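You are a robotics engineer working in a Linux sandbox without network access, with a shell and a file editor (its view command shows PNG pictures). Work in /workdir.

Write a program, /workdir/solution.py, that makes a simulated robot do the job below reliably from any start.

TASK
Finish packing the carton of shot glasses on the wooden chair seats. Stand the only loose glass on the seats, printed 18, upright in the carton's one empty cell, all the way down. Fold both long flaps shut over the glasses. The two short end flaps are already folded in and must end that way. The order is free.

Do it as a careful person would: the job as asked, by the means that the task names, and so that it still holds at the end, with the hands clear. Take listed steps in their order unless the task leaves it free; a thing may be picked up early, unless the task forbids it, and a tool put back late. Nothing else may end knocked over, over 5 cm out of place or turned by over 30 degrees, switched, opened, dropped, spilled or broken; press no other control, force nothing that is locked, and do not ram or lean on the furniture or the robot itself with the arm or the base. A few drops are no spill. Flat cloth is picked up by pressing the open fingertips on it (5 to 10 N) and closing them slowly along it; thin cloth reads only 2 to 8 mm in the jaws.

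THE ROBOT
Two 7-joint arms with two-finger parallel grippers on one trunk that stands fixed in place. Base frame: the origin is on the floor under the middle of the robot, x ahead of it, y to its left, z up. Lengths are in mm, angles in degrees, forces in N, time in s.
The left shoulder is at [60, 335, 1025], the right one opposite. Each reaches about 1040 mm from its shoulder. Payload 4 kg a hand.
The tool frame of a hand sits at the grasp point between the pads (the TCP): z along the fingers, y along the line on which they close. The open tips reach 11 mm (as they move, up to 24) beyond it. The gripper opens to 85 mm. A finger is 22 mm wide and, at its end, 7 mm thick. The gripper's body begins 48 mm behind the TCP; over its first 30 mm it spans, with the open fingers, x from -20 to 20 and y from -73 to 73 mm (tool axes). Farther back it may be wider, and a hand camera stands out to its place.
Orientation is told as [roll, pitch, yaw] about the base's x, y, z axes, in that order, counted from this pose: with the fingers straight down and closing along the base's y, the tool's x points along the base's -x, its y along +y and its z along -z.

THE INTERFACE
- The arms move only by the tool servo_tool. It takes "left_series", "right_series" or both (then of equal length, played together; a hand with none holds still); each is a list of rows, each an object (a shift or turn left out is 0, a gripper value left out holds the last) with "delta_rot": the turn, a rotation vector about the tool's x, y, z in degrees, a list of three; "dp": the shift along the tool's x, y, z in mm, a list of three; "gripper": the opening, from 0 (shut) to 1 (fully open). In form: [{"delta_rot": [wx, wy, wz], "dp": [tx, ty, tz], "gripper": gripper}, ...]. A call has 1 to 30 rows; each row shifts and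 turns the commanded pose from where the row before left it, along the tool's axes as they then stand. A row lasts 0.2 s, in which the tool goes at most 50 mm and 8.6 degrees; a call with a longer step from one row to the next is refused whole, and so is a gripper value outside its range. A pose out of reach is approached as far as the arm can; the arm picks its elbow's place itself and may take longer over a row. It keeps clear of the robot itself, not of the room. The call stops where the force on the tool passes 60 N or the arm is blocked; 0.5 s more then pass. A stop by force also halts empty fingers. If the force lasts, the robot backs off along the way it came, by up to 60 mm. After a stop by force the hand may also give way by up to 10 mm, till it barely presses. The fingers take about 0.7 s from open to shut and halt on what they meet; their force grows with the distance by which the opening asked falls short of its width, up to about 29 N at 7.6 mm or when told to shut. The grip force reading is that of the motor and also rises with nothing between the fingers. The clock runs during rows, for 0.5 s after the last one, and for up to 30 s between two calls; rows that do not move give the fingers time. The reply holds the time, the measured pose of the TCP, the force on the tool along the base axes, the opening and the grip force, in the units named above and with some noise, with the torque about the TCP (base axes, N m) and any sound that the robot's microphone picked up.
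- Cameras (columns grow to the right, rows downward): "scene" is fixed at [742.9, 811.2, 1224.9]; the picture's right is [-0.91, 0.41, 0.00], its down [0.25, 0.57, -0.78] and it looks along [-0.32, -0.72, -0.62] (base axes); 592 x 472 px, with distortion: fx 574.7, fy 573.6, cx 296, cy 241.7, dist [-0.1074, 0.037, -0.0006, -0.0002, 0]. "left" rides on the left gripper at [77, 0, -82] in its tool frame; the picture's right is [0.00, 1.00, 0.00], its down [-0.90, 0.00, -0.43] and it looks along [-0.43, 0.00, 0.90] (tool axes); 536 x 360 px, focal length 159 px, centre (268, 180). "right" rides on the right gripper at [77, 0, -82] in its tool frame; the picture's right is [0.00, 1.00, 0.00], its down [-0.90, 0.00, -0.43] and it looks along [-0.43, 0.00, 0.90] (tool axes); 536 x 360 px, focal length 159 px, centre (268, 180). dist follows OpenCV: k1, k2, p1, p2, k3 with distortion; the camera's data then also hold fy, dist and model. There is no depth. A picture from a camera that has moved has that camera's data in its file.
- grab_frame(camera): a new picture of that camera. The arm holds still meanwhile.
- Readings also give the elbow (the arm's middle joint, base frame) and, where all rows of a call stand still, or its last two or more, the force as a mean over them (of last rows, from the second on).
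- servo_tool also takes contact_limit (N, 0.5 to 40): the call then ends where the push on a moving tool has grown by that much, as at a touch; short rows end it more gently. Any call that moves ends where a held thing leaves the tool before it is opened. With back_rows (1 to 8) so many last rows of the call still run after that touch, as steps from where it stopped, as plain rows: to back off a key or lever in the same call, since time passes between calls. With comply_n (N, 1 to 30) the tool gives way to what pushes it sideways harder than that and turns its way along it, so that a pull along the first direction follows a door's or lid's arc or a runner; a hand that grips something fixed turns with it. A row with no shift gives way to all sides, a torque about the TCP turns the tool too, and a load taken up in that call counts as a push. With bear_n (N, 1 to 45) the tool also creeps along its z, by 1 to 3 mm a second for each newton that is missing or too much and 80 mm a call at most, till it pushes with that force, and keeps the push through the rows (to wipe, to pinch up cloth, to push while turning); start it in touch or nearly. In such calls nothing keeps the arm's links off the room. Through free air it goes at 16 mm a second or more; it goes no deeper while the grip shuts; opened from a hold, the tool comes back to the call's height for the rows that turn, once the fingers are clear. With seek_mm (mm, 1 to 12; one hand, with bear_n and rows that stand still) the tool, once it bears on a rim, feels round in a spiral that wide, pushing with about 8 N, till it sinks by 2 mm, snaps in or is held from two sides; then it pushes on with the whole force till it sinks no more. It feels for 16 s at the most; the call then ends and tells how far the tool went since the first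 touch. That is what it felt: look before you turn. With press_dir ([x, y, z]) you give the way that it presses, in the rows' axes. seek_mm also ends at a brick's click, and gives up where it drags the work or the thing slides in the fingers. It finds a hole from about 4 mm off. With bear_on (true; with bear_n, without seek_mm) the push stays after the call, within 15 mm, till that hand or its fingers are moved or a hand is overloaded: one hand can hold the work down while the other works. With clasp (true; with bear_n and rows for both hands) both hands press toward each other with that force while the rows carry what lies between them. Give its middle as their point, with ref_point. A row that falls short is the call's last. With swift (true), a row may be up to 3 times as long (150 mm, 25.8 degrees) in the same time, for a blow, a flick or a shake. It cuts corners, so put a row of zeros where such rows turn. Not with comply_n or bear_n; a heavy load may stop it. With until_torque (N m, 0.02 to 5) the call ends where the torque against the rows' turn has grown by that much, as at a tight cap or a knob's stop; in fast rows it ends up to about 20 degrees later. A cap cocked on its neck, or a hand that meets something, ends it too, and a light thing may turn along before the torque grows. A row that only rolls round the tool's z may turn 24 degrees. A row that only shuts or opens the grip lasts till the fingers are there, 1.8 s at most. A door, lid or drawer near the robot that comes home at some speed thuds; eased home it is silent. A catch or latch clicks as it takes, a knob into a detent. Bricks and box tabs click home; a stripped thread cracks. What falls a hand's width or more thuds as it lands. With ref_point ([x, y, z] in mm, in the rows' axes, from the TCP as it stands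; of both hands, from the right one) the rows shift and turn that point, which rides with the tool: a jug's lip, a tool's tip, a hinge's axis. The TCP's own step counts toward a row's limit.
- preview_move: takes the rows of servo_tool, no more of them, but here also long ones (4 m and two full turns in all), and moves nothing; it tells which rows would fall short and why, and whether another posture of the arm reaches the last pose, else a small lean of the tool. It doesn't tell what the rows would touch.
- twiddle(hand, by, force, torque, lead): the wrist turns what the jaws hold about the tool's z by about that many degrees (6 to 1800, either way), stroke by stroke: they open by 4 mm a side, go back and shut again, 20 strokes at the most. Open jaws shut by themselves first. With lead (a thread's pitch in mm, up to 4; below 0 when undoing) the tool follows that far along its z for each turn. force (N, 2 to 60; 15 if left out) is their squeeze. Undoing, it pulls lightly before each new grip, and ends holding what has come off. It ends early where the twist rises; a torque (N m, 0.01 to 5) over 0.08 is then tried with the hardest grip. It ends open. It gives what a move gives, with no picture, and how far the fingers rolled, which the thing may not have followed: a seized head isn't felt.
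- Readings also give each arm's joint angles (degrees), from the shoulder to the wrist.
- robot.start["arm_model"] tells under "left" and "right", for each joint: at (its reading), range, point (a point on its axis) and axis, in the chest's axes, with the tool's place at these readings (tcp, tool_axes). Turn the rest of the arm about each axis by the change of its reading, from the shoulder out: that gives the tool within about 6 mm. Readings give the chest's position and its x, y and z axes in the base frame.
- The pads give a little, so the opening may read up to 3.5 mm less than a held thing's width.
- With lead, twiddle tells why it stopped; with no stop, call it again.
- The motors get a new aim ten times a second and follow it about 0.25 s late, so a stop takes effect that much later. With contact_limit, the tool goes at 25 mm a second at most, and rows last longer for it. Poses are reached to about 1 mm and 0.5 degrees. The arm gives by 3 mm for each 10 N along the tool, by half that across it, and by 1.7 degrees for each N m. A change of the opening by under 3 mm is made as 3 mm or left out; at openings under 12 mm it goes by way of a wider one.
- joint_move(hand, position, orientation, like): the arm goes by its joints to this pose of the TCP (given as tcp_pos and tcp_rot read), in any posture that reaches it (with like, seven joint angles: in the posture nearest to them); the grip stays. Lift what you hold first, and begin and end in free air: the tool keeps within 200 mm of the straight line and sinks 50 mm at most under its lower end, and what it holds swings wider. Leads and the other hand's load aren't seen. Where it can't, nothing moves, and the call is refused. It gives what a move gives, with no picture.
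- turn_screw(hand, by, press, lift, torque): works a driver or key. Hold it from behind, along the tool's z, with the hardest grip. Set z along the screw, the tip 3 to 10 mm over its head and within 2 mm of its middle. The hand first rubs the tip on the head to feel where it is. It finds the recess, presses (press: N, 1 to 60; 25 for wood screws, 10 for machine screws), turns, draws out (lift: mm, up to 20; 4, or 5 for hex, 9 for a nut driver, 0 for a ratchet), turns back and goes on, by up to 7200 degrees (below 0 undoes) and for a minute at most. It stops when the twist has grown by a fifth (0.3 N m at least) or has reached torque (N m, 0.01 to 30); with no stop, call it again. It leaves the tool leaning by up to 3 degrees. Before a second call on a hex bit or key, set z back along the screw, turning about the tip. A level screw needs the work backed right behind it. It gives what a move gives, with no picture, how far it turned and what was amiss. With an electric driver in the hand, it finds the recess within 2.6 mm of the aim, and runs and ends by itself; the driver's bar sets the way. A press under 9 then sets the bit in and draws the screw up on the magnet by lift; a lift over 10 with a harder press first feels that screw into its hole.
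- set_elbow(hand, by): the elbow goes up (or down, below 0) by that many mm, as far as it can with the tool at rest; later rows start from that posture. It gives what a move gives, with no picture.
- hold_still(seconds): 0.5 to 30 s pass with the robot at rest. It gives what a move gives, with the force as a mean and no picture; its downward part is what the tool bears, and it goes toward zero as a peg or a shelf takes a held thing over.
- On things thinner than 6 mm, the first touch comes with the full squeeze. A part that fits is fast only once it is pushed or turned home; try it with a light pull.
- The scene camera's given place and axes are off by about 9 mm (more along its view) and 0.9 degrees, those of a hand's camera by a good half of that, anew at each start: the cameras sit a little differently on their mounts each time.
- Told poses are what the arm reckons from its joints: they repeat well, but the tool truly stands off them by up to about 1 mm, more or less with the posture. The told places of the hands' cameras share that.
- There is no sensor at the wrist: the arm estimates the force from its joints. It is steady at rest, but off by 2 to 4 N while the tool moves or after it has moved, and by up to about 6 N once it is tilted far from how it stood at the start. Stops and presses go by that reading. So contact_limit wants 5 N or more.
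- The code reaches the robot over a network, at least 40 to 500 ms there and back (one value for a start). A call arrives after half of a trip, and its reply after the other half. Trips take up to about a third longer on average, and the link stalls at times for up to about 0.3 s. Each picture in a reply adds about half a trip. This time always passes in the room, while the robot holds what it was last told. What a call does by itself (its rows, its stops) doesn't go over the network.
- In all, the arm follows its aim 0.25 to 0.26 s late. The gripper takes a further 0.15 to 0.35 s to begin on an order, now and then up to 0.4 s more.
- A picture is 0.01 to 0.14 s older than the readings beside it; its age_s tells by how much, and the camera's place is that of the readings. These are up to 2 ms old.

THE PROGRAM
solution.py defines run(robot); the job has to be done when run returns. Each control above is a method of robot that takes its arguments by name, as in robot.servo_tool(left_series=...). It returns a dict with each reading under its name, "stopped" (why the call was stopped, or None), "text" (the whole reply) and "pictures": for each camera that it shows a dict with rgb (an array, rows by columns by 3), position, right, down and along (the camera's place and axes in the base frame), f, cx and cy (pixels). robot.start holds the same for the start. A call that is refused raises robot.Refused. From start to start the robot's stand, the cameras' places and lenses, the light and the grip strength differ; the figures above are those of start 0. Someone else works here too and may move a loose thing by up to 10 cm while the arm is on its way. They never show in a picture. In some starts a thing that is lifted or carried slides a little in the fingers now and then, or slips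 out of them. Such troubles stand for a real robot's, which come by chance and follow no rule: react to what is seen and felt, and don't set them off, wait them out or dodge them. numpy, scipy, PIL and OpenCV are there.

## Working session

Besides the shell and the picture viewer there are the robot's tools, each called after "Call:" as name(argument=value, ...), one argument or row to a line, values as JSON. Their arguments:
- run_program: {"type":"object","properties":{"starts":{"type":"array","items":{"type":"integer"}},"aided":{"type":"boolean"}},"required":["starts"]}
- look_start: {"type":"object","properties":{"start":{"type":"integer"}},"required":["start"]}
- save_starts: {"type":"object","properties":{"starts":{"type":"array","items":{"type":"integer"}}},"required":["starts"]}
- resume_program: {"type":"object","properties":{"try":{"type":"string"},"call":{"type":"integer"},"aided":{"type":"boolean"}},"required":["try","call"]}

Start 0 reads:
time_s: 0.0
left_tcp_pos: [477.4, 259.3, 674.8]
left_tcp_rot: [0.0, 0.0, 0.0]
left_force: [0.0, 0.0, 0.0]
left_ft_torque: [0.0, 0.0, 0.0]
left_opening: 85.2
left_gripper_force: 0.1
left_joint angles: [-2.7, 53.9, -17.7, 110.5, 40.9, 22.0, 133.3]
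left_elbow: [398.0, 351.9, 1273.9]
right_tcp_pos: [522.2, -150.1, 738.4]
right_tcp_rot: [0.1, -0.1, -0.1]
right_force: [0.0, 0.0, 0.0]
right_ft_torque: [0.0, 0.0, 0.0]
right_opening: 85.2
right_gripper_force: 0.0
right_joint angles: [7.5, 51.0, -22.0, 95.8, 27.8, 38.6, 135.8]
right_elbow: [383.9, -293.0, 1290.9]
chest position: [0.0, 0.0, 1024.8]
chest axes: [[1.0, -0.0004, 0.0], [0.0004, 1.0, 0.0], [0.0, 0.0, 1.0]]
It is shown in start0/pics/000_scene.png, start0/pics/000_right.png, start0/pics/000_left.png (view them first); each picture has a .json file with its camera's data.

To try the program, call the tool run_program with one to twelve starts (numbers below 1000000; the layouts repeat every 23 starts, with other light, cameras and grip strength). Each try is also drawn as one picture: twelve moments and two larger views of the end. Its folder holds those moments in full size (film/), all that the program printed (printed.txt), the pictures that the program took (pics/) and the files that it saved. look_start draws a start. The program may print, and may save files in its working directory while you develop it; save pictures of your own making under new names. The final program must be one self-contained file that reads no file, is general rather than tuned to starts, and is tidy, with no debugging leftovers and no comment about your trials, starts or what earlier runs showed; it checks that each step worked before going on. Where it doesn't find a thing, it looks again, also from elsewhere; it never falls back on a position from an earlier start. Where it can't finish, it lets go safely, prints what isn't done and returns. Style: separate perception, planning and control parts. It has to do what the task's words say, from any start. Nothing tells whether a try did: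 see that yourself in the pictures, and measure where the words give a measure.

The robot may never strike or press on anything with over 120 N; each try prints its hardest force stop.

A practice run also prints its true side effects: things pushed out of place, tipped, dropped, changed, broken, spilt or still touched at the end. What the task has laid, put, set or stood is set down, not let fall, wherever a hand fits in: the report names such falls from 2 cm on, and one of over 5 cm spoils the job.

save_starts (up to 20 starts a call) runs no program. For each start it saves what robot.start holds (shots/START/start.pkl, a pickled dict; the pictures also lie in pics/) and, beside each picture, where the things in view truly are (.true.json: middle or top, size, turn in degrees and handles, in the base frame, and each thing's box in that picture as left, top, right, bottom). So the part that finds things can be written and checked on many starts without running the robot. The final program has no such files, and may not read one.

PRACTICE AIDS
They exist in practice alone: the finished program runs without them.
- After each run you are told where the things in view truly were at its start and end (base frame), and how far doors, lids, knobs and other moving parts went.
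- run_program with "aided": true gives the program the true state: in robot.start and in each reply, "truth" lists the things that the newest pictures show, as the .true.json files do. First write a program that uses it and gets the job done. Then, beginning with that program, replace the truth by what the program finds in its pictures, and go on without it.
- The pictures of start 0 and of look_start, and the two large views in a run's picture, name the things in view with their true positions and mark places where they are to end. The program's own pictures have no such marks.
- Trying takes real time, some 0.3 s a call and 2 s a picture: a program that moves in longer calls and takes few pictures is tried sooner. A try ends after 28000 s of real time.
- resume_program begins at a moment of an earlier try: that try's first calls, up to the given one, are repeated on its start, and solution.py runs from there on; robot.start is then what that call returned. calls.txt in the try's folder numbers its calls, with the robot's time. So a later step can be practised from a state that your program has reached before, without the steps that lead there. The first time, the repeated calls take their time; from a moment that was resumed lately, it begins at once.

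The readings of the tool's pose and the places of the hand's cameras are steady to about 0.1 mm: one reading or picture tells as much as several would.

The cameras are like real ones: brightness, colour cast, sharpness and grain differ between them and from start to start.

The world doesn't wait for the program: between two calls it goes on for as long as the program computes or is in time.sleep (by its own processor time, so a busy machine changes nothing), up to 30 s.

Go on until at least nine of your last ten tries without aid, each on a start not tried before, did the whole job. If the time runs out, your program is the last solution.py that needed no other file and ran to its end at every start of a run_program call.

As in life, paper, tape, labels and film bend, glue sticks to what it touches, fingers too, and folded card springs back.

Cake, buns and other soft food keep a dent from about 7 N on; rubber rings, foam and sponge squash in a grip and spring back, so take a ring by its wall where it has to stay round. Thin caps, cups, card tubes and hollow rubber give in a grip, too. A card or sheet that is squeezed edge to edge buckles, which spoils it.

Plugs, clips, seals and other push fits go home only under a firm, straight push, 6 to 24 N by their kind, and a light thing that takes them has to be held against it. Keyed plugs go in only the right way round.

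```bash
cd /workdir; ls -laR . | head -50; cat start0/pics/*.json
```

```text
.:
total 16
drwxr-xr-x  4 agent agent 4096 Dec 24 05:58 .
drwxr-xr-x 22 root  root  4096 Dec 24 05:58 ..
drwxr-xr-x  2 agent agent 4096 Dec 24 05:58 pics
drwxr-xr-x  3 agent agent 4096 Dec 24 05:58 start0

./pics:
total 8
drwxr-xr-x 2 agent agent 4096 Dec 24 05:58 .
drwxr-xr-x 4 agent agent 4096 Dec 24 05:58 ..

./start0:
total 12
drwxr-xr-x 3 agent agent 4096 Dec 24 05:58 .
drwxr-xr-x 4 agent agent 4096 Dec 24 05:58 ..
drwxr-xr-x 2 agent agent 4096 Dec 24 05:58 pics

./start0/pics:
total 980
drwxr-xr-x 2 agent agent   4096 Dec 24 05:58 .
drwxr-xr-x 3 agent agent   4096 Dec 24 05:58 ..
-rw-r--r-- 1 agent agent    192 Jan  1  1970 000_left.json
-rw-r--r-- 1 agent agent 271889 Jan  1  1970 000_left.png
-rw-r--r-- 1 agent agent    194 Jan  1  1970 000_right.json
-rw-r--r-- 1 agent agent 288963 Jan  1  1970 000_right.png
-rw-r--r-- 1 agent agent    274 Jan  1  1970 000_scene.json
-rw-r--r-- 1 agent agent 415078 Jan  1  1970 000_scene.png
{"position": [399.4, 259.4, 756.2], "right": [0.0014, 1.0, -0.0017], "down": [0.903, -0.0007, 0.4298], "along": [0.4298, -0.0021, -0.903], "f": 158.7, "cx": 268.0, "cy": 180.0, "age_s": 0.039}{"position": [445.2, -150.0, 819.6], "right": [0.0021, 1.0, 0.0007], "down": [0.9022, -0.0022, 0.4313], "along": [0.4313, -0.0002, -0.9022], "f": 158.7, "cx": 268.0, "cy": 180.0, "age_s": 0.019}{"position": [742.9, 811.2, 1224.9], "right": [-0.9139, 0.406, 0.0], "down": [0.2516, 0.5664, -0.7848], "along": [-0.3186, -0.7172, -0.6198], "f": 574.7, "cx": 296.0, "cy": 241.7, "fy": 573.6, "dist": [-0.1074, 0.037, -0.0006, -0.0002, 0], "model": "radial", "age_s": 0.025}
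```

View /workdir/start0/pics/000_scene.png

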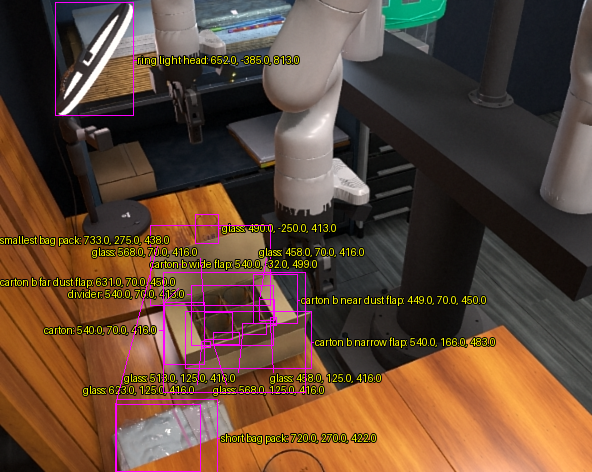

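View /workdir/start0/pics/000_left.png

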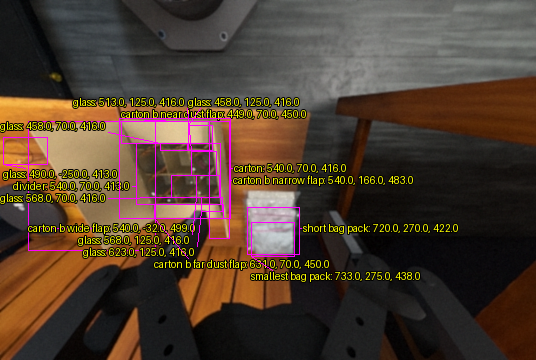

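View /workdir/start0/pics/000_right.png

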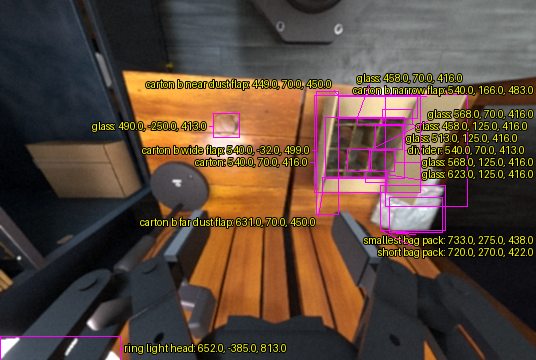

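Call:
save_starts(
  starts=[0,1,2,3,4,5,6,7,8,9,10,11],
)

```text
shots/0: start.pkl, pics/000_scene.true.json, pics/000_right.true.json, pics/000_left.true.json
shots/1: start.pkl, pics/000_scene.true.json, pics/000_right.true.json, pics/000_left.true.json
shots/2: start.pkl, pics/000_scene.true.json, pics/000_right.true.json, pics/000_left.true.json
shots/3: start.pkl, pics/000_scene.true.json, pics/000_right.true.json, pics/000_left.true.json
shots/4: start.pkl, pics/000_scene.true.json, pics/000_right.true.json, pics/000_left.true.json
shots/5: start.pkl, pics/000_scene.true.json, pics/000_right.true.json, pics/000_left.true.json
shots/6: start.pkl, pics/000_scene.true.json, pics/000_right.true.json, pics/000_left.true.json
shots/7: start.pkl, pics/000_scene.true.json, pics/000_right.true.json, pics/000_left.true.json
shots/8: start.pkl, pics/000_scene.true.json, pics/000_right.true.json, pics/000_left.true.json
shots/9: start.pkl, pics/000_scene.true.json, pics/000_right.true.json, pics/000_left.true.json
shots/10: start.pkl, pics/000_scene.true.json, pics/000_right.true.json, pics/000_left.true.json
shots/11: start.pkl, pics/000_scene.true.json, pics/000_right.true.json, pics/000_left.true.json
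```

```bash
cd /workdir; nproc; free -g; python3 -V; python3 -c "import cv2,scipy,numpy;print(cv2.__version__,scipy.__version__,numpy.__version__)"; pip list 2>/dev/null
```

```text
2
               total        used        free      shared  buff/cache   available
Mem:               3           0           3           0           0           3
Swap:              0           0           0
Python 3.13.15
4.12.0 1.16.1 2.3.5
```

```bash
cd /workdir; ls -R shots/0; cat shots/0/pics/000_scene.true.json; echo; python3 -c "
import pickle
d=pickle.load(open('shots/0/start.pkl','rb'))
for k,v in d.items():
    if k=='pictures':
        for c,p in v.items(): print(c,{a:(b if a!='rgb' else b.shape) for a,b in p.items()})
    else: print(k,v)
"
```

```text
shots/0:
pics
start.pkl

shots/0/pics:
000_left.json
000_left.png
000_left.true.json
000_right.json
000_right.png
000_right.true.json
000_scene.json
000_scene.png
000_scene.true.json
{"time_s": 0.0, "things": [{"name": "glass", "centre": [490.0, -250.0, 413.0], "size": [51.0, 51.0, 62.0], "yaw": 180.0, "tilt": 0, "foot_top_z": [382.0, 444.0], "box": [195, 214, 218, 243]}, {"name": "carton b wide flap", "centre": [540.0, -32.0, 499.0], "handles": [[540.0, -49.0, 540.0]], "moves": "turns", "axis": [1.0, 0.0, 0.0], "pivot": [540.0, -14.0, 452.0], "now": 112.0, "shut_open": [0.0, 170.0], "box": [150, 225, 270, 305]}, {"name": "carton b narrow flap", "centre": [540.0, 166.0, 483.0], "handles": [[540.0, 176.0, 509.0]], "moves": "turns", "axis": [-1.0, 0.0, 0.0], "pivot": [540.0, 153.0, 452.0], "now": 112.0, "shut_open": [0.0, 170.0], "box": [185, 311, 311, 368]}, {"name": "ring light head", "centre": [652.0, -385.0, 813.0], "handles": [[569.0, -363.0, 898.0]], "moves": "turns", "axis": [-0.26, -0.97, 0.0], "pivot": [729.0, -414.0, 720.0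], "now": 0.0, "shut_open": [-55.0, 8.0], "box": [55, 2, 133, 115]}, {"name": "carton b near dust flap", "centre": [449.0, 70.0, 450.0], "handles": [[465.0, 70.0, 450.0]], "moves": "turns", "axis": [0.0, -1.0, 0.0], "pivot": [429.0, 70.0, 450.0], "now": -0.0, "shut_open": [0.0, 125.0], "box": [253, 274, 297, 323]}, {"name": "glass", "centre": [458.0, 125.0, 416.0], "size": [51.0, 51.0, 62.0], "yaw": 120.0, "tilt": 0, "foot_top_z": [385.0, 447.0], "box": [270, 317, 276, 325]}, {"name": "glass", "centre": [513.0, 125.0, 416.0], "size": [51.0, 51.0, 62.0], "yaw": 37.0, "tilt": 0, "foot_top_z": [385.0, 447.0], "box": [242, 323, 266, 334]}, {"name": "glass", "centre": [568.0, 125.0, 416.0], "size": [51.0, 51.0, 62.0], "yaw": -109.0, "tilt": 0, "foot_top_z": [385.0, 447.0], "box": [213, 332, 239, 344]}, {"name": "glass", "centre": [458.0, 70.0, 416.0], "size": [51.0, 51.0, 62.0], "yaw": -144.0, "tilt": 0, "foot_top_z": [385.0, 447.0], "box": [259, 299, 274, 320]}, {"name": "divider", "centre": [540.0, 70.0, 413.0], "size": [216.0, 161.0, 56.0], "yaw": 180.0, "tilt": 0, "foot_top_z": [385.0, 441.0], "box": [191, 285, 273, 345]}, {"name": "glass", "centre": [623.0, 125.0, 416.0], "size": [51.0, 51.0, 62.0], "yaw": 33.0, "tilt": 0, "foot_top_z": [385.0, 447.0], "box": [201, 341, 210, 347]}, {"name": "carton b far dust flap", "centre": [631.0, 70.0, 450.0], "handles": [[615.0, 70.0, 450.0]], "moves": "turns", "axis": [0.0, 1.0, 0.0], "pivot": [651.0, 70.0, 450.0], "now": -0.0, "shut_open": [0.0, 125.0], "box": [164, 302, 204, 364]}, {"name": "carton", "centre": [540.0, 70.0, 416.0], "size": [224.0, 169.0, 69.0], "yaw": 180.0, "tilt": 0, "foot_top_z": [382.0, 451.0], "box": [163, 272, 305, 392]}, {"name": "glass", "centre": [568.0, 70.0, 416.0], "size": [51.0, 51.0, 62.0], "yaw": -118.0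, "tilt": 0, "foot_top_z": [385.0, 447.0], "box": [204, 312, 232, 339]}, {"name": "smallest bag pack", "centre": [733.0, 275.0, 438.0], "corners": [[685.0, 217.0, 437.0], [791.0, 226.0, 439.0], [782.0, 332.0, 437.0], [676.0, 323.0, 437.0]], "top_z": 446.0, "box": [115, 404, 200, 471]}, {"name": "short bag pack", "centre": [720.0, 270.0, 422.0], "size": [126.0, 150.0, 16.0], "yaw": -94.0, "tilt": 0, "foot_top_z": [414.0, 430.0], "box": [116, 399, 217, 474]}]}
stopped None
text time_s: 0.0
left_tcp_pos: [477.4, 259.3, 674.8]
left_tcp_rot: [0.0, 0.0, 0.0]
left_force: [0.0, 0.0, 0.0]
left_ft_torque: [0.0, 0.0, 0.0]
left_opening: 85.2
left_gripper_force: 0.1
left_joint angles: [-2.7, 53.9, -17.7, 110.5, 40.9, 22.0, 133.3]
left_elbow: [398.0, 351.9, 1273.9]
right_tcp_pos: [522.2, -150.1, 738.4]
right_tcp_rot: [0.1, -0.1, -0.1]
right_force: [0.0, 0.0, 0.0]
right_ft_torque: [0.0, 0.0, 0.0]
right_opening: 85.2
right_gripper_force: 0.0
right_joint angles: [7.5, 51.0, -22.0, 95.8, 27.8, 38.6, 135.8]
right_elbow: [383.9, -293.0, 1290.9]
chest position: [0.0, 0.0, 1024.8]
chest axes: [[1.0, -0.0004, 0.0], [0.0004, 1.0, 0.0], [0.0, 0.0, 1.0]]
time_s 0.0
left_tcp_pos [477.4, 259.3, 674.8]
left_tcp_rot [0.0, 0.0, 0.0]
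left_force [0.0, 0.0, 0.0]
left_ft_torque [0.0, 0.0, 0.0]
left_opening 85.2
left_gripper_force 0.1
left_joint angles [-2.7, 53.9, -17.7, 110.5, 40.9, 22.0, 133.3]
left_elbow [398.0, 351.9, 1273.9]
right_tcp_pos [522.2, -150.1, 738.4]
right_tcp_rot [0.1, -0.1, -0.1]
right_force [0.0, 0.0, 0.0]
right_ft_torque [0.0, 0.0, 0.0]
right_opening 85.2
right_gripper_force 0.0
right_joint angles [7.5, 51.0, -22.0, 95.8, 27.8, 38.6, 135.8]
right_elbow [383.9, -293.0, 1290.9]
chest position [0.0, 0.0, 1024.8]
chest axes [[1.0, -0.0004, 0.0], [0.0004, 1.0, 0.0], [0.0, 0.0, 1.0]]
scene {'position': array([ 742.9,  811.2, 1224.9]), 'right': array([-0.9139,  0.406 ,  0.    ]), 'down': array([ 0.2516,  0.5664, -0.7848]), 'along': array([-0.3186, -0.7172, -0.6198]), 'f': 574.7, 'cx': 296.0, 'cy': 241.7, 'fy': 573.6, 'dist': array([-0.1074,  0.037 , -0.0006, -0.0002,  0.    ]), 'model': 'radial', 'age_s': 0.025, 'rgb': (472, 592, 3)}
right {'position': array([ 445.2, -150. ,  819.6]), 'right': array([2.1e-03, 1.0e+00, 7.0e-04]), 'down': array([ 0.9022, -0.0022,  0.4313]), 'along': array([ 4.313e-01, -2.000e-04, -9.022e-01]), 'f': 158.7, 'cx': 268.0, 'cy': 180.0, 'age_s': 0.019, 'rgb': (360, 536, 3)}
left {'position': array([399.4, 259.4, 756.2]), 'right': array([ 0.0014,  1.    , -0.0017]), 'down': array([ 9.030e-01, -7.000e-04,  4.298e-01]), 'along': array([ 0.4298, -0.0021, -0.903 ]), 'f': 158.7, 'cx': 268.0, 'cy': 180.0, 'age_s': 0.039, 'rgb': (360, 536, 3)}
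arm_model {'left': {'at': [-2.72, 53.9, -17.73, 110.48, 40.93, 22.01, 133.26], 'range': [[-175.0, 175.0], [-126.0, 126.0], [-175.0, 175.0], [2.0, 145.0], [-175.0, 175.0], [-117.0, 117.0], [-175.0, 175.0]], 'point': [[60.0, 330.0, -128.4], [59.7, 335.4, 0.0], [229.2, 349.8, 123.9], [398.2, 351.8, 249.5], [450.7, 288.7, 57.8], [477.8, 259.6, -40.4], [477.5, 259.4, -207.9]], 'axis': [[0.0, 0.0, -1.0], [-0.0475, 0.9989, 0.0], [0.8071, 0.0384, 0.5891], [0.1339, 0.9599, -0.2461], [0.2562, -0.2734, -0.9271], [0.7284, 0.6852, -0.0008], [-0.0006, -0.0005, -1.0]], 'slides': [False, False, False, False, False, False, False], 'tcp': [477.4, 259.3, -349.9], 'tool_axes': [[-1.0, 0.0002, 0.0006], [0.0002, 1.0, -0.0005], [-0.0006, -0.0005, -1.0]]}, 'right': {'at': [7.51, 51.05, -22.03, 95.78, 27.76, 38.58, 135.82], 'range': [[-175.0, 175.0], [-126.0, 126.0], [-175.0, 175.0], [2.0, 145.0], [-175.0, 175.0], [-117.0, 117.0], [-175.0, 175.0]], 'point': [[60.0, -330.0, -128.4], [60.7, -335.3, 0.0], [223.7, -320.3, 132.3], [383.7, -293.2, 266.4], [474.9, -196.8, 105.6], [522.2, -150.5, 22.9], [522.3, -150.1, -144.6]], 'axis': [[0.0, 0.0, 1.0], [-0.1307, 0.9914, 0.0], [-0.771, -0.1016, -0.6287], [-0.355, 0.8882, 0.2917], [-0.4484, -0.4356, 0.7805], [-0.6962, 0.7178, 0.0006], [-0.0009, -0.0017, 1.0]], 'slides': [False, False, False, False, False, False, False], 'tcp': [522.4, -149.8, -286.6], 'tool_axes': [[-1.0, 0.001, -0.0009], [0.001, 1.0, 0.0017], [0.0009, 0.0017, -1.0]]}}
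```

Call:
save_starts(
  starts=[12,13,14,15,16,17,18,19,20,21,22],
)

```text
shots/12: start.pkl, pics/000_scene.true.json, pics/000_right.true.json, pics/000_left.true.json
shots/13: start.pkl, pics/000_scene.true.json, pics/000_right.true.json, pics/000_left.true.json
shots/14: start.pkl, pics/000_scene.true.json, pics/000_right.true.json, pics/000_left.true.json
shots/15: start.pkl, pics/000_scene.true.json, pics/000_right.true.json, pics/000_left.true.json
shots/16: start.pkl, pics/000_scene.true.json, pics/000_right.true.json, pics/000_left.true.json
shots/17: start.pkl, pics/000_scene.true.json, pics/000_right.true.json, pics/000_left.true.json
shots/18: start.pkl, pics/000_scene.true.json, pics/000_right.true.json, pics/000_left.true.json
shots/19: start.pkl, pics/000_scene.true.json, pics/000_right.true.json, pics/000_left.true.json
shots/20: start.pkl, pics/000_scene.true.json, pics/000_right.true.json, pics/000_left.true.json
shots/21: start.pkl, pics/000_scene.true.json, pics/000_right.true.json, pics/000_left.true.json
shots/22: start.pkl, pics/000_scene.true.json, pics/000_right.true.json, pics/000_left.true.json
```

```bash
cd /workdir; cat > summ.py <<'E'
import json,pickle,glob,sys
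for s in range(23):
    th={}
    gl={}
    for c in ('scene','left','right'):
        for t in json.load(open(f'shots/{s}/pics/000_{c}.true.json'))['things']:
            if t['name']=='glass': gl[tuple(t['centre'])]=t
            else: th[t['name']]=t
    d=pickle.load(open(f'shots/{s}/start.pkl','rb'))
    c=th['carton']
    loose=[g for g in gl.values() if g['foot_top_z'][0]<c['foot_top_z'][0]+1.5]
    print(s,'carton',c['centre'],c['size'],c['yaw'],'loose',[(g['centre'],g['size'],g['tilt']) for g in loose],'n',len(gl))
    print('    ',[(k[9:],v['pivot'],v['now']) for k,v in th.items() if 'flap' in k and 'dust' not in k])
    print('    ',[(k,v['centre']) for k,v in th.items() if 'carton' not in k and 'div' not in k])
    print('    L',d['left_tcp_pos'],d['left_tcp_rot'],'R',d['right_tcp_pos'],d['right_tcp_rot'],'cam',d['pictures']['scene']['position'],d['chest position'],d['pictures']['left']['f'])
E
python3 summ.py
```

```text
0 carton [540.0, 70.0, 416.0] [224.0, 169.0, 69.0] 180.0 loose [([490.0, -250.0, 413.0], [51.0, 51.0, 62.0], 0)] n 7
     [('wide flap', [540.0, -14.0, 452.0], 112.0), ('narrow flap', [540.0, 153.0, 452.0], 112.0)]
     [('ring light head', [652.0, -385.0, 813.0]), ('smallest bag pack', [733.0, 275.0, 438.0]), ('short bag pack', [720.0, 270.0, 422.0])]
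    L [477.4, 259.3, 674.8] [0.0, 0.0, 0.0] R [522.2, -150.1, 738.4] [0.1, -0.1, -0.1] cam [ 742.9  811.2 1224.9] [0.0, 0.0, 1024.8] 158.7Traceback (most recent call last):
  File "/workdir/summ.py", line 10, in <module>
    c=th['carton']
      ~~^^^^^^^^^^
KeyError: 'carton'
```

```bash
cd /workdir; mkdir -p v; cat > mont.py <<'E'
import cv2,numpy as np,pickle,sys
def mont(ims,n):
    h=max(i.shape[0] for i in ims);w=max(i.shape[1] for i in ims)
    rows=(len(ims)+n-1)//n
    o=np.zeros((rows*h,n*w,3),np.uint8)
    for k,i in enumerate(ims): o[k//n*h:k//n*h+i.shape[0],k%n*w:k%n*w+i.shape[1]]=i
    return o
if __name__=='__main__':
  for cam in('scene','right','left'):
    ims=[]
    for s in range(12):
        d=pickle.load(open(f'shots/{s}/start.pkl','rb'))
        im=d['pictures'][cam]['rgb'][:,:,::-1].copy()
        cv2.putText(im,str(s),(5,25),0,0.9,(0,255,0),2);ims.append(im)
    cv2.imwrite(f'v/m_{cam}.png',mont(ims,3 if cam!='scene' else 4))
E
python3 mont.py
```

```text
(no output)
```

```bash
cd /workdir; cat > summ.py <<'E'
import json,pickle,glob,sys
for s in range(23):
    th={}
    gl={}
    for c in ('scene','left','right'):
        for t in json.load(open(f'shots/{s}/pics/000_{c}.true.json'))['things']:
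            if t['name']=='glass': gl[tuple(t['centre'])]=t
            else: th[t['name']]=t
    d=pickle.load(open(f'shots/{s}/start.pkl','rb'))
    print(s)
    for k,v in th.items():
        print('    ',k,v['centre'],v.get('size',''),v.get('yaw',''),v.get('pivot',''),v.get('now',''),v.get('handles',''),v.get('foot_top_z',''))
    print('    ',[(g['centre'],g['size']) for g in gl.values()])
    print('    L',d['left_tcp_pos'],d['left_tcp_rot'],'R',d['right_tcp_pos'],d['right_tcp_rot'],'cam',d['pictures']['scene']['position'],d['chest position'],d['pictures']['left']['f'])
E
python3 summ.py | head -c 29000
```

```text
0
     carton b wide flap [540.0, -32.0, 499.0]   [540.0, -14.0, 452.0] 112.0 [[540.0, -49.0, 540.0]] 
     carton b narrow flap [540.0, 166.0, 483.0]   [540.0, 153.0, 452.0] 112.0 [[540.0, 176.0, 509.0]] 
     ring light head [652.0, -385.0, 813.0]   [729.0, -414.0, 720.0] 0.0 [[569.0, -363.0, 898.0]] 
     carton b near dust flap [449.0, 70.0, 450.0]   [429.0, 70.0, 450.0] -0.0 [[465.0, 70.0, 450.0]] 
     divider [540.0, 70.0, 413.0] [216.0, 161.0, 56.0] 180.0    [385.0, 441.0]
     carton b far dust flap [631.0, 70.0, 450.0]   [651.0, 70.0, 450.0] -0.0 [[615.0, 70.0, 450.0]] 
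     carton [540.0, 70.0, 416.0] [224.0, 169.0, 69.0] 180.0    [382.0, 451.0]
     smallest bag pack [733.0, 275.0, 438.0]      
     short bag pack [720.0, 270.0, 422.0] [126.0, 150.0, 16.0] -94.0    [414.0, 430.0]
     [([490.0, -250.0, 413.0], [51.0, 51.0, 62.0]), ([458.0, 125.0, 416.0], [51.0, 51.0, 62.0]), ([513.0, 125.0, 416.0], [51.0, 51.0, 62.0]), ([568.0, 125.0, 416.0], [51.0, 51.0, 62.0]), ([458.0, 70.0, 416.0], [51.0, 51.0, 62.0]), ([623.0, 125.0, 416.0], [51.0, 51.0, 62.0]), ([568.0, 70.0, 416.0], [51.0, 51.0, 62.0])]
    L [477.4, 259.3, 674.8] [0.0, 0.0, 0.0] R [522.2, -150.1, 738.4] [0.1, -0.1, -0.1] cam [ 742.9  811.2 1224.9] [0.0, 0.0, 1024.8] 158.7
1Traceback (most recent call last):
  File "/workdir/summ.py", line 12, in <module>
    print('    ',k,v['centre'],v.get('size',''),v.get('yaw',''),v.get('pivot',''),v.get('now',''),v.get('handles',''),v.get('foot_top_z',''))
                   ~^^^^^^^^^^
KeyError: 'centre'
```

View /workdir/v/m_scene.png

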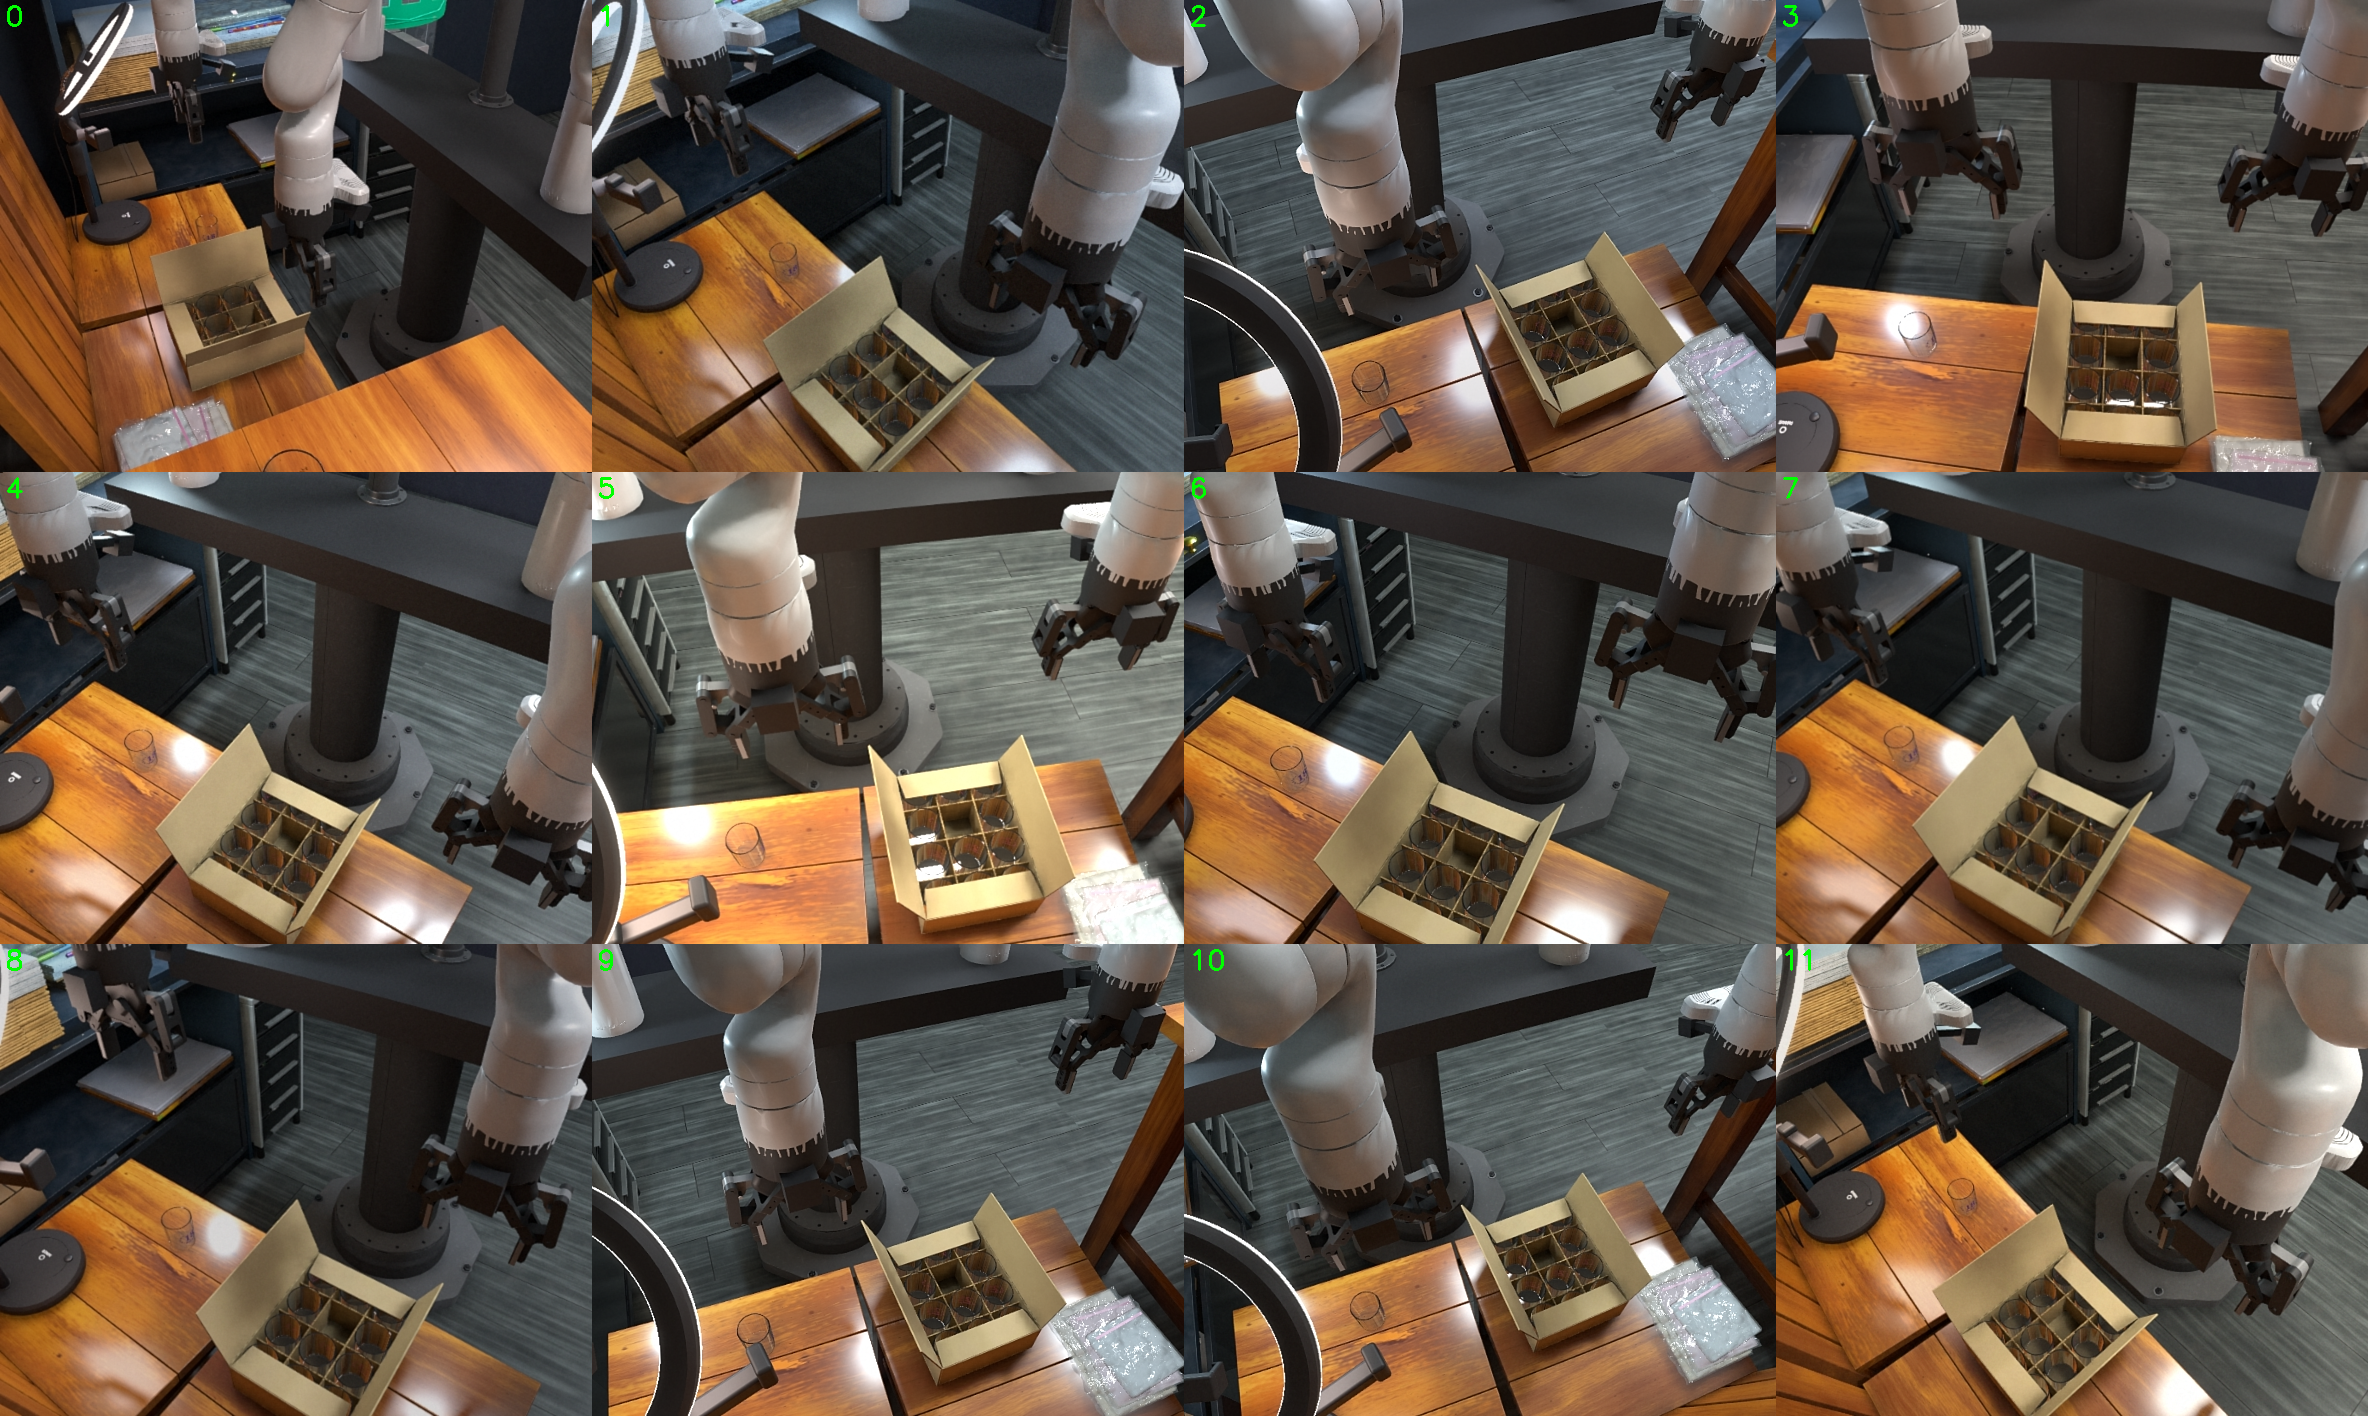

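View /workdir/v/m_right.png

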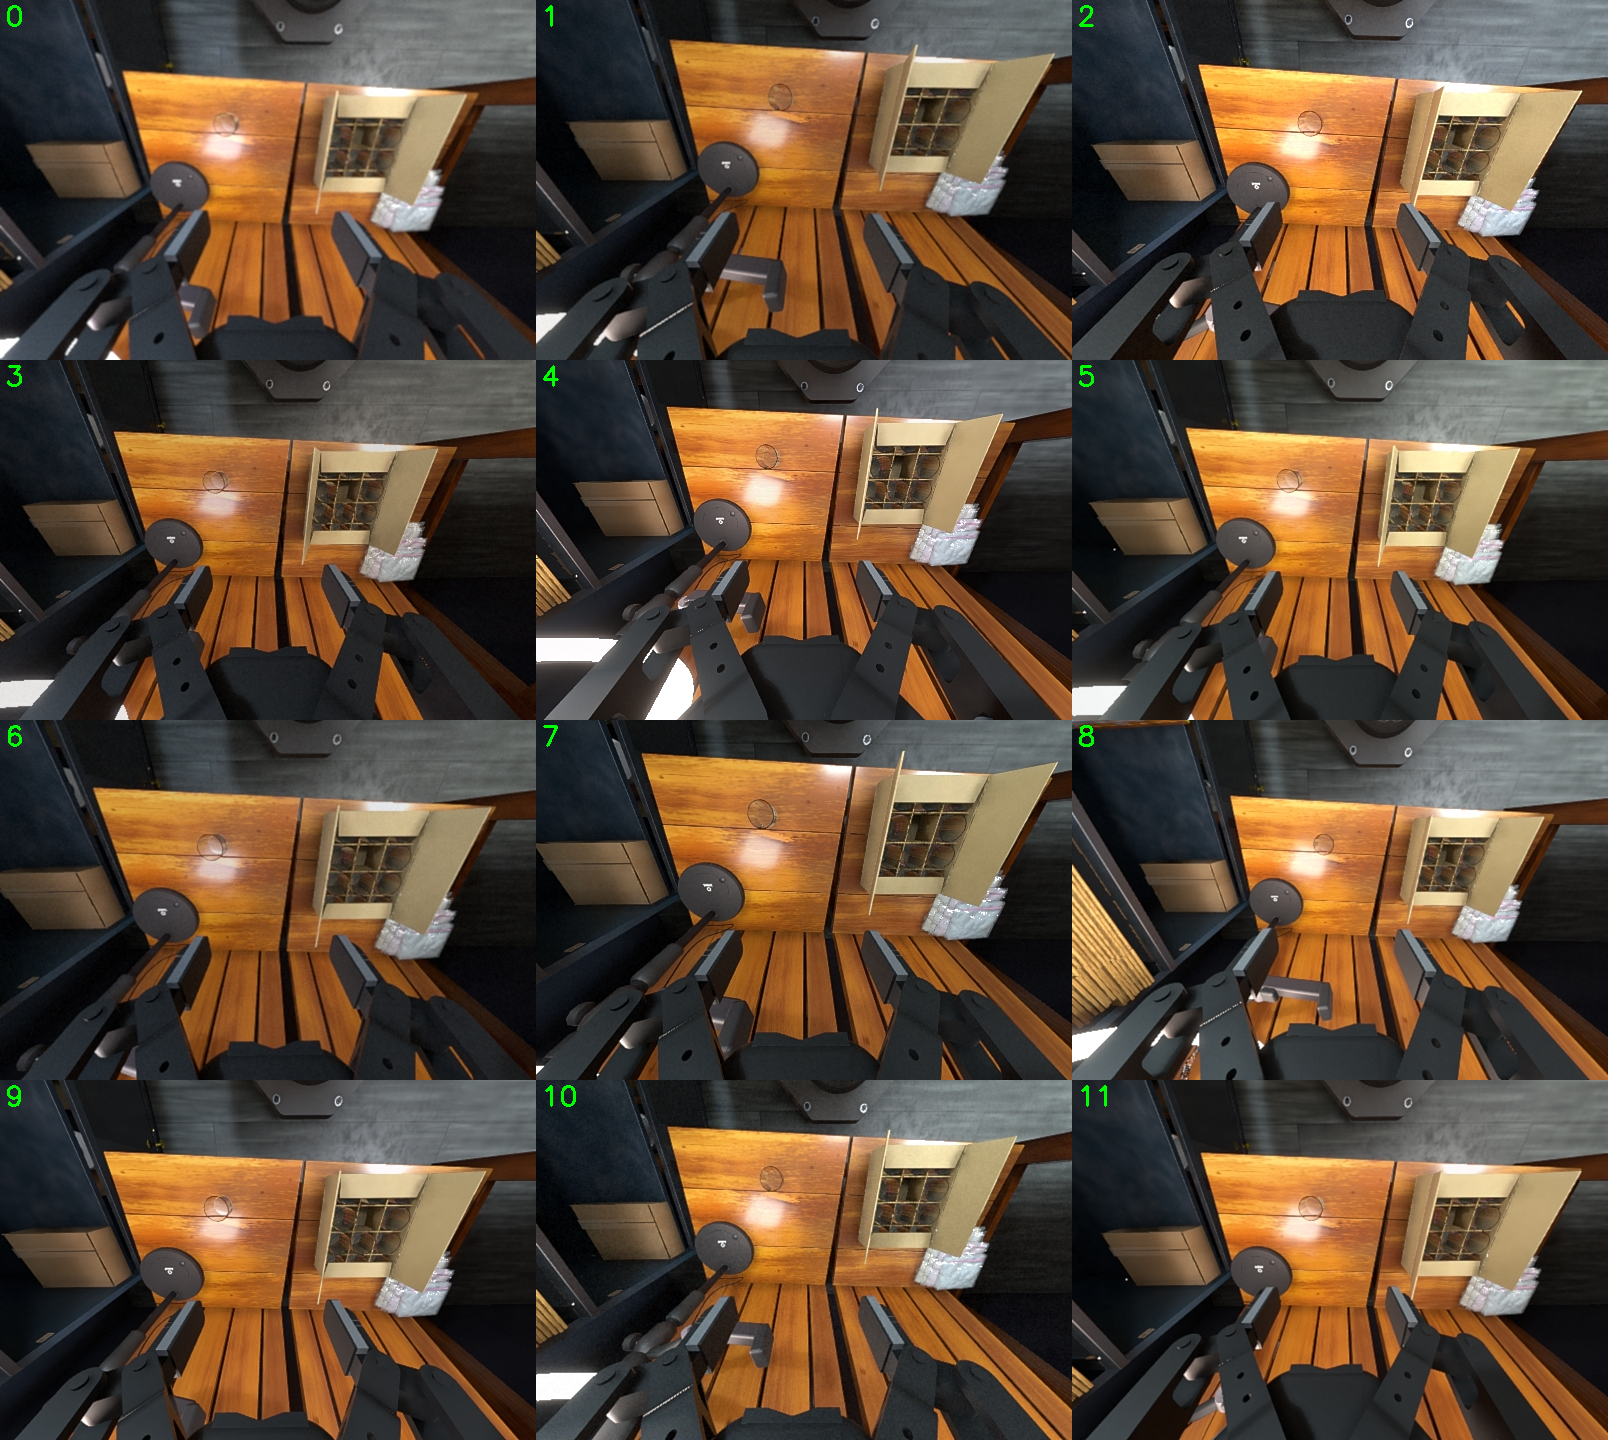

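```bash
cd /workdir; cat shots/1/pics/000_scene.true.json; echo; echo;  cat shots/1/pics/000_right.true.json
```

```text
{"time_s": 0.0, "things": [{"name": "glass", "centre": [440.0, -200.0, 413.0], "size": [51.0, 51.0, 62.0], "yaw": 180.0, "tilt": 0, "foot_top_z": [382.0, 444.0], "box": [177, 243, 207, 282]}, {"name": "carton B second row middle cell", "top": [463.0, 120.0, 385.0], "size": [53.0, 53.0], "yaw": 180.0}, {"name": "carton b wide flap", "centre": [490.0, 18.0, 499.0], "handles": [[490.0, 1.0, 540.0]], "moves": "turns", "axis": [1.0, 0.0, 0.0], "pivot": [490.0, 36.0, 452.0], "now": 112.0, "shut_open": [0.0, 170.0], "box": [170, 256, 305, 391]}, {"name": "carton b narrow flap", "centre": [490.0, 216.0, 483.0], "handles": [[490.0, 226.0, 509.0]], "moves": "turns", "axis": [-1.0, 0.0, 0.0], "pivot": [490.0, 203.0, 452.0], "now": 112.0, "shut_open": [0.0, 170.0], "box": [274, 358, 403, 474]}, {"name": "ring light head", "centre": [602.0, -335.0, 813.0], "handles": [[519.0, -313.0, 898.0]], "moves": "turns", "axis": [-0.26, -0.97, 0.0], "pivot": [679.0, -364.0, 720.0], "now": 0.0, "shut_open": [-55.0, 8.0], "box": [-10, -3, 52, 162]}, {"name": "right wooden chair", "centre": [610.0, -239.0, 495.0], "size": [541.0, 419.0, 990.0], "yaw": 178.0, "tilt": 0, "foot_top_z": [0.0, 990.0], "box": [-10, 191, 264, 461]}, {"name": "ring light", "centre": [628.0, -309.0, 556.0], "size": [170.0, 281.0, 348.0], "yaw": 180.0, "tilt": 0, "foot_top_z": [382.0, 730.0], "box": [-10, 169, 112, 314]}, {"name": "carton b near dust flap", "centre": [399.0, 120.0, 450.0], "handles": [[415.0, 120.0, 450.0]], "moves": "turns", "axis": [0.0, -1.0, 0.0], "pivot": [379.0, 120.0, 450.0], "now": -0.0, "shut_open": [0.0, 125.0], "box": [292, 307, 381, 384]}, {"name": "glass", "centre": [463.0,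 175.0, 416.0], "size": [51.0, 51.0, 62.0], "yaw": 37.0, "tilt": 0, "foot_top_z": [385.0, 447.0], "box": [314, 378, 348, 419]}, {"name": "glass", "centre": [408.0, 175.0, 416.0], "size": [51.0, 51.0, 62.0], "yaw": 120.0, "tilt": 0, "foot_top_z": [385.0, 447.0], "box": [339, 366, 372, 394]}, {"name": "glass", "centre": [518.0, 175.0, 416.0], "size": [51.0, 51.0, 62.0], "yaw": -109.0, "tilt": 0, "foot_top_z": [385.0, 447.0], "box": [287, 402, 322, 445]}, {"name": "carton b far dust flap", "centre": [581.0, 120.0, 450.0], "handles": [[565.0, 120.0, 450.0]], "moves": "turns", "axis": [0.0, 1.0, 0.0], "pivot": [601.0, 120.0, 450.0], "now": -0.0, "shut_open": [0.0, 125.0], "box": [199, 378, 292, 472]}, {"name": "glass", "centre": [573.0, 175.0, 416.0], "size": [51.0, 51.0, 62.0], "yaw": 33.0, "tilt": 0, "foot_top_z": [385.0, 447.0], "box": [271, 428, 294, 472]}, {"name": "divider", "centre": [490.0, 120.0, 413.0], "size": [216.0, 161.0, 56.0], "yaw": 180.0, "tilt": 0, "foot_top_z": [385.0, 441.0], "box": [228, 330, 355, 452]}, {"name": "ring light power button", "centre": [584.0, -322.0, 406.0], "handles": [[584.0, -322.0, 407.0]], "moves": "slides", "axis": [0.0, 0.0, -1.0], "now": -0.0, "shut_open": [0.0, 2.0], "box": [91, 267, 100, 274]}, {"name": "glass", "centre": [408.0, 120.0, 416.0], "size": [51.0, 51.0, 62.0], "yaw": -144.0, "tilt": 0, "foot_top_z": [385.0, 447.0], "box": [313, 344, 338, 372]}]}

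{"time_s": 0.0, "things": [{"name": "glass", "centre": [440.0, -200.0, 413.0], "size": [51.0, 51.0, 62.0], "yaw": 180.0, "tilt": 0, "foot_top_z": [382.0, 444.0], "box": [232, 83, 257, 111]}, {"name": "carton B second row middle cell", "top": [463.0, 120.0, 385.0], "size": [53.0, 53.0], "yaw": 180.0}, {"name": "carton b wide flap", "centre": [490.0, 18.0, 499.0], "handles": [[490.0, 1.0, 540.0]], "moves": "turns", "axis": [1.0, 0.0, 0.0], "pivot": [490.0, 36.0, 452.0], "now": 112.0, "shut_open": [0.0, 170.0], "box": [343, 45, 382, 191]}, {"name": "carton b narrow flap", "centre": [490.0, 216.0, 483.0], "handles": [[490.0, 226.0, 509.0]], "moves": "turns", "axis": [-1.0, 0.0, 0.0], "pivot": [490.0, 203.0, 452.0], "now": 112.0, "shut_open": [0.0, 170.0], "box": [411, 53, 518, 184]}, {"name": "ring light head", "centre": [602.0, -335.0, 813.0], "handles": [[519.0, -313.0, 898.0]], "moves": "turns", "axis": [-0.26, -0.97, 0.0], "pivot": [679.0, -364.0, 720.0], "now": 0.0, "shut_open": [-55.0, 8.0], "box": [0, 313, 101, 356]}, {"name": "right wooden chair", "centre": [610.0, -239.0, 495.0], "size": [541.0, 419.0, 990.0], "yaw": 178.0, "tilt": 0, "foot_top_z": [0.0, 990.0], "box": [95, 40, 329, 360]}, {"name": "ring light", "centre": [628.0, -309.0, 556.0], "size": [170.0, 281.0, 348.0], "yaw": 180.0, "tilt": 0, "foot_top_z": [382.0, 730.0], "box": [84, 141, 251, 313]}, {"name": "carton b near dust flap", "centre": [399.0, 120.0, 450.0], "handles": [[415.0, 120.0, 450.0]], "moves": "turns", "axis": [0.0, -1.0, 0.0], "pivot": [379.0, 120.0, 450.0], "now": -0.0, "shut_open": [0.0, 125.0], "box": [371, 62, 456, 88]}, {"name": "glass", "centre": [463.0, 175.0, 416.0], "size": [51.0, 51.0, 62.0], "yaw": 37.0, "tilt": 0, "foot_top_z": [385.0, 447.0], "box": [403, 98, 435, 124]}, {"name":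 "glass", "centre": [408.0, 175.0, 416.0], "size": [51.0, 51.0, 62.0], "yaw": 120.0, "tilt": 0, "foot_top_z": [385.0, 447.0], "box": [412, 80, 447, 96]}, {"name": "glass", "centre": [518.0, 175.0, 416.0], "size": [51.0, 51.0, 62.0], "yaw": -109.0, "tilt": 0, "foot_top_z": [385.0, 447.0], "box": [395, 125, 423, 149]}, {"name": "carton b far dust flap", "centre": [581.0, 120.0, 450.0], "handles": [[565.0, 120.0, 450.0]], "moves": "turns", "axis": [0.0, 1.0, 0.0], "pivot": [601.0, 120.0, 450.0], "now": -0.0, "shut_open": [0.0, 125.0], "box": [350, 156, 413, 172]}, {"name": "glass", "centre": [573.0, 175.0, 416.0], "size": [51.0, 51.0, 62.0], "yaw": 33.0, "tilt": 0, "foot_top_z": [385.0, 447.0], "box": [391, 149, 413, 161]}, {"name": "divider", "centre": [490.0, 120.0, 413.0], "size": [216.0, 161.0, 56.0], "yaw": 180.0, "tilt": 0, "foot_top_z": [385.0, 441.0], "box": [355, 87, 437, 156]}, {"name": "ring light power button", "centre": [584.0, -322.0, 406.0], "handles": [[584.0, -322.0, 407.0]], "moves": "slides", "axis": [0.0, 0.0, -1.0], "now": -0.0, "shut_open": [0.0, 2.0]}, {"name": "glass", "centre": [408.0, 120.0, 416.0], "size": [51.0, 51.0, 62.0], "yaw": -144.0, "tilt": 0, "foot_top_z": [385.0, 447.0], "box": [386, 87, 414, 95]}]}
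```

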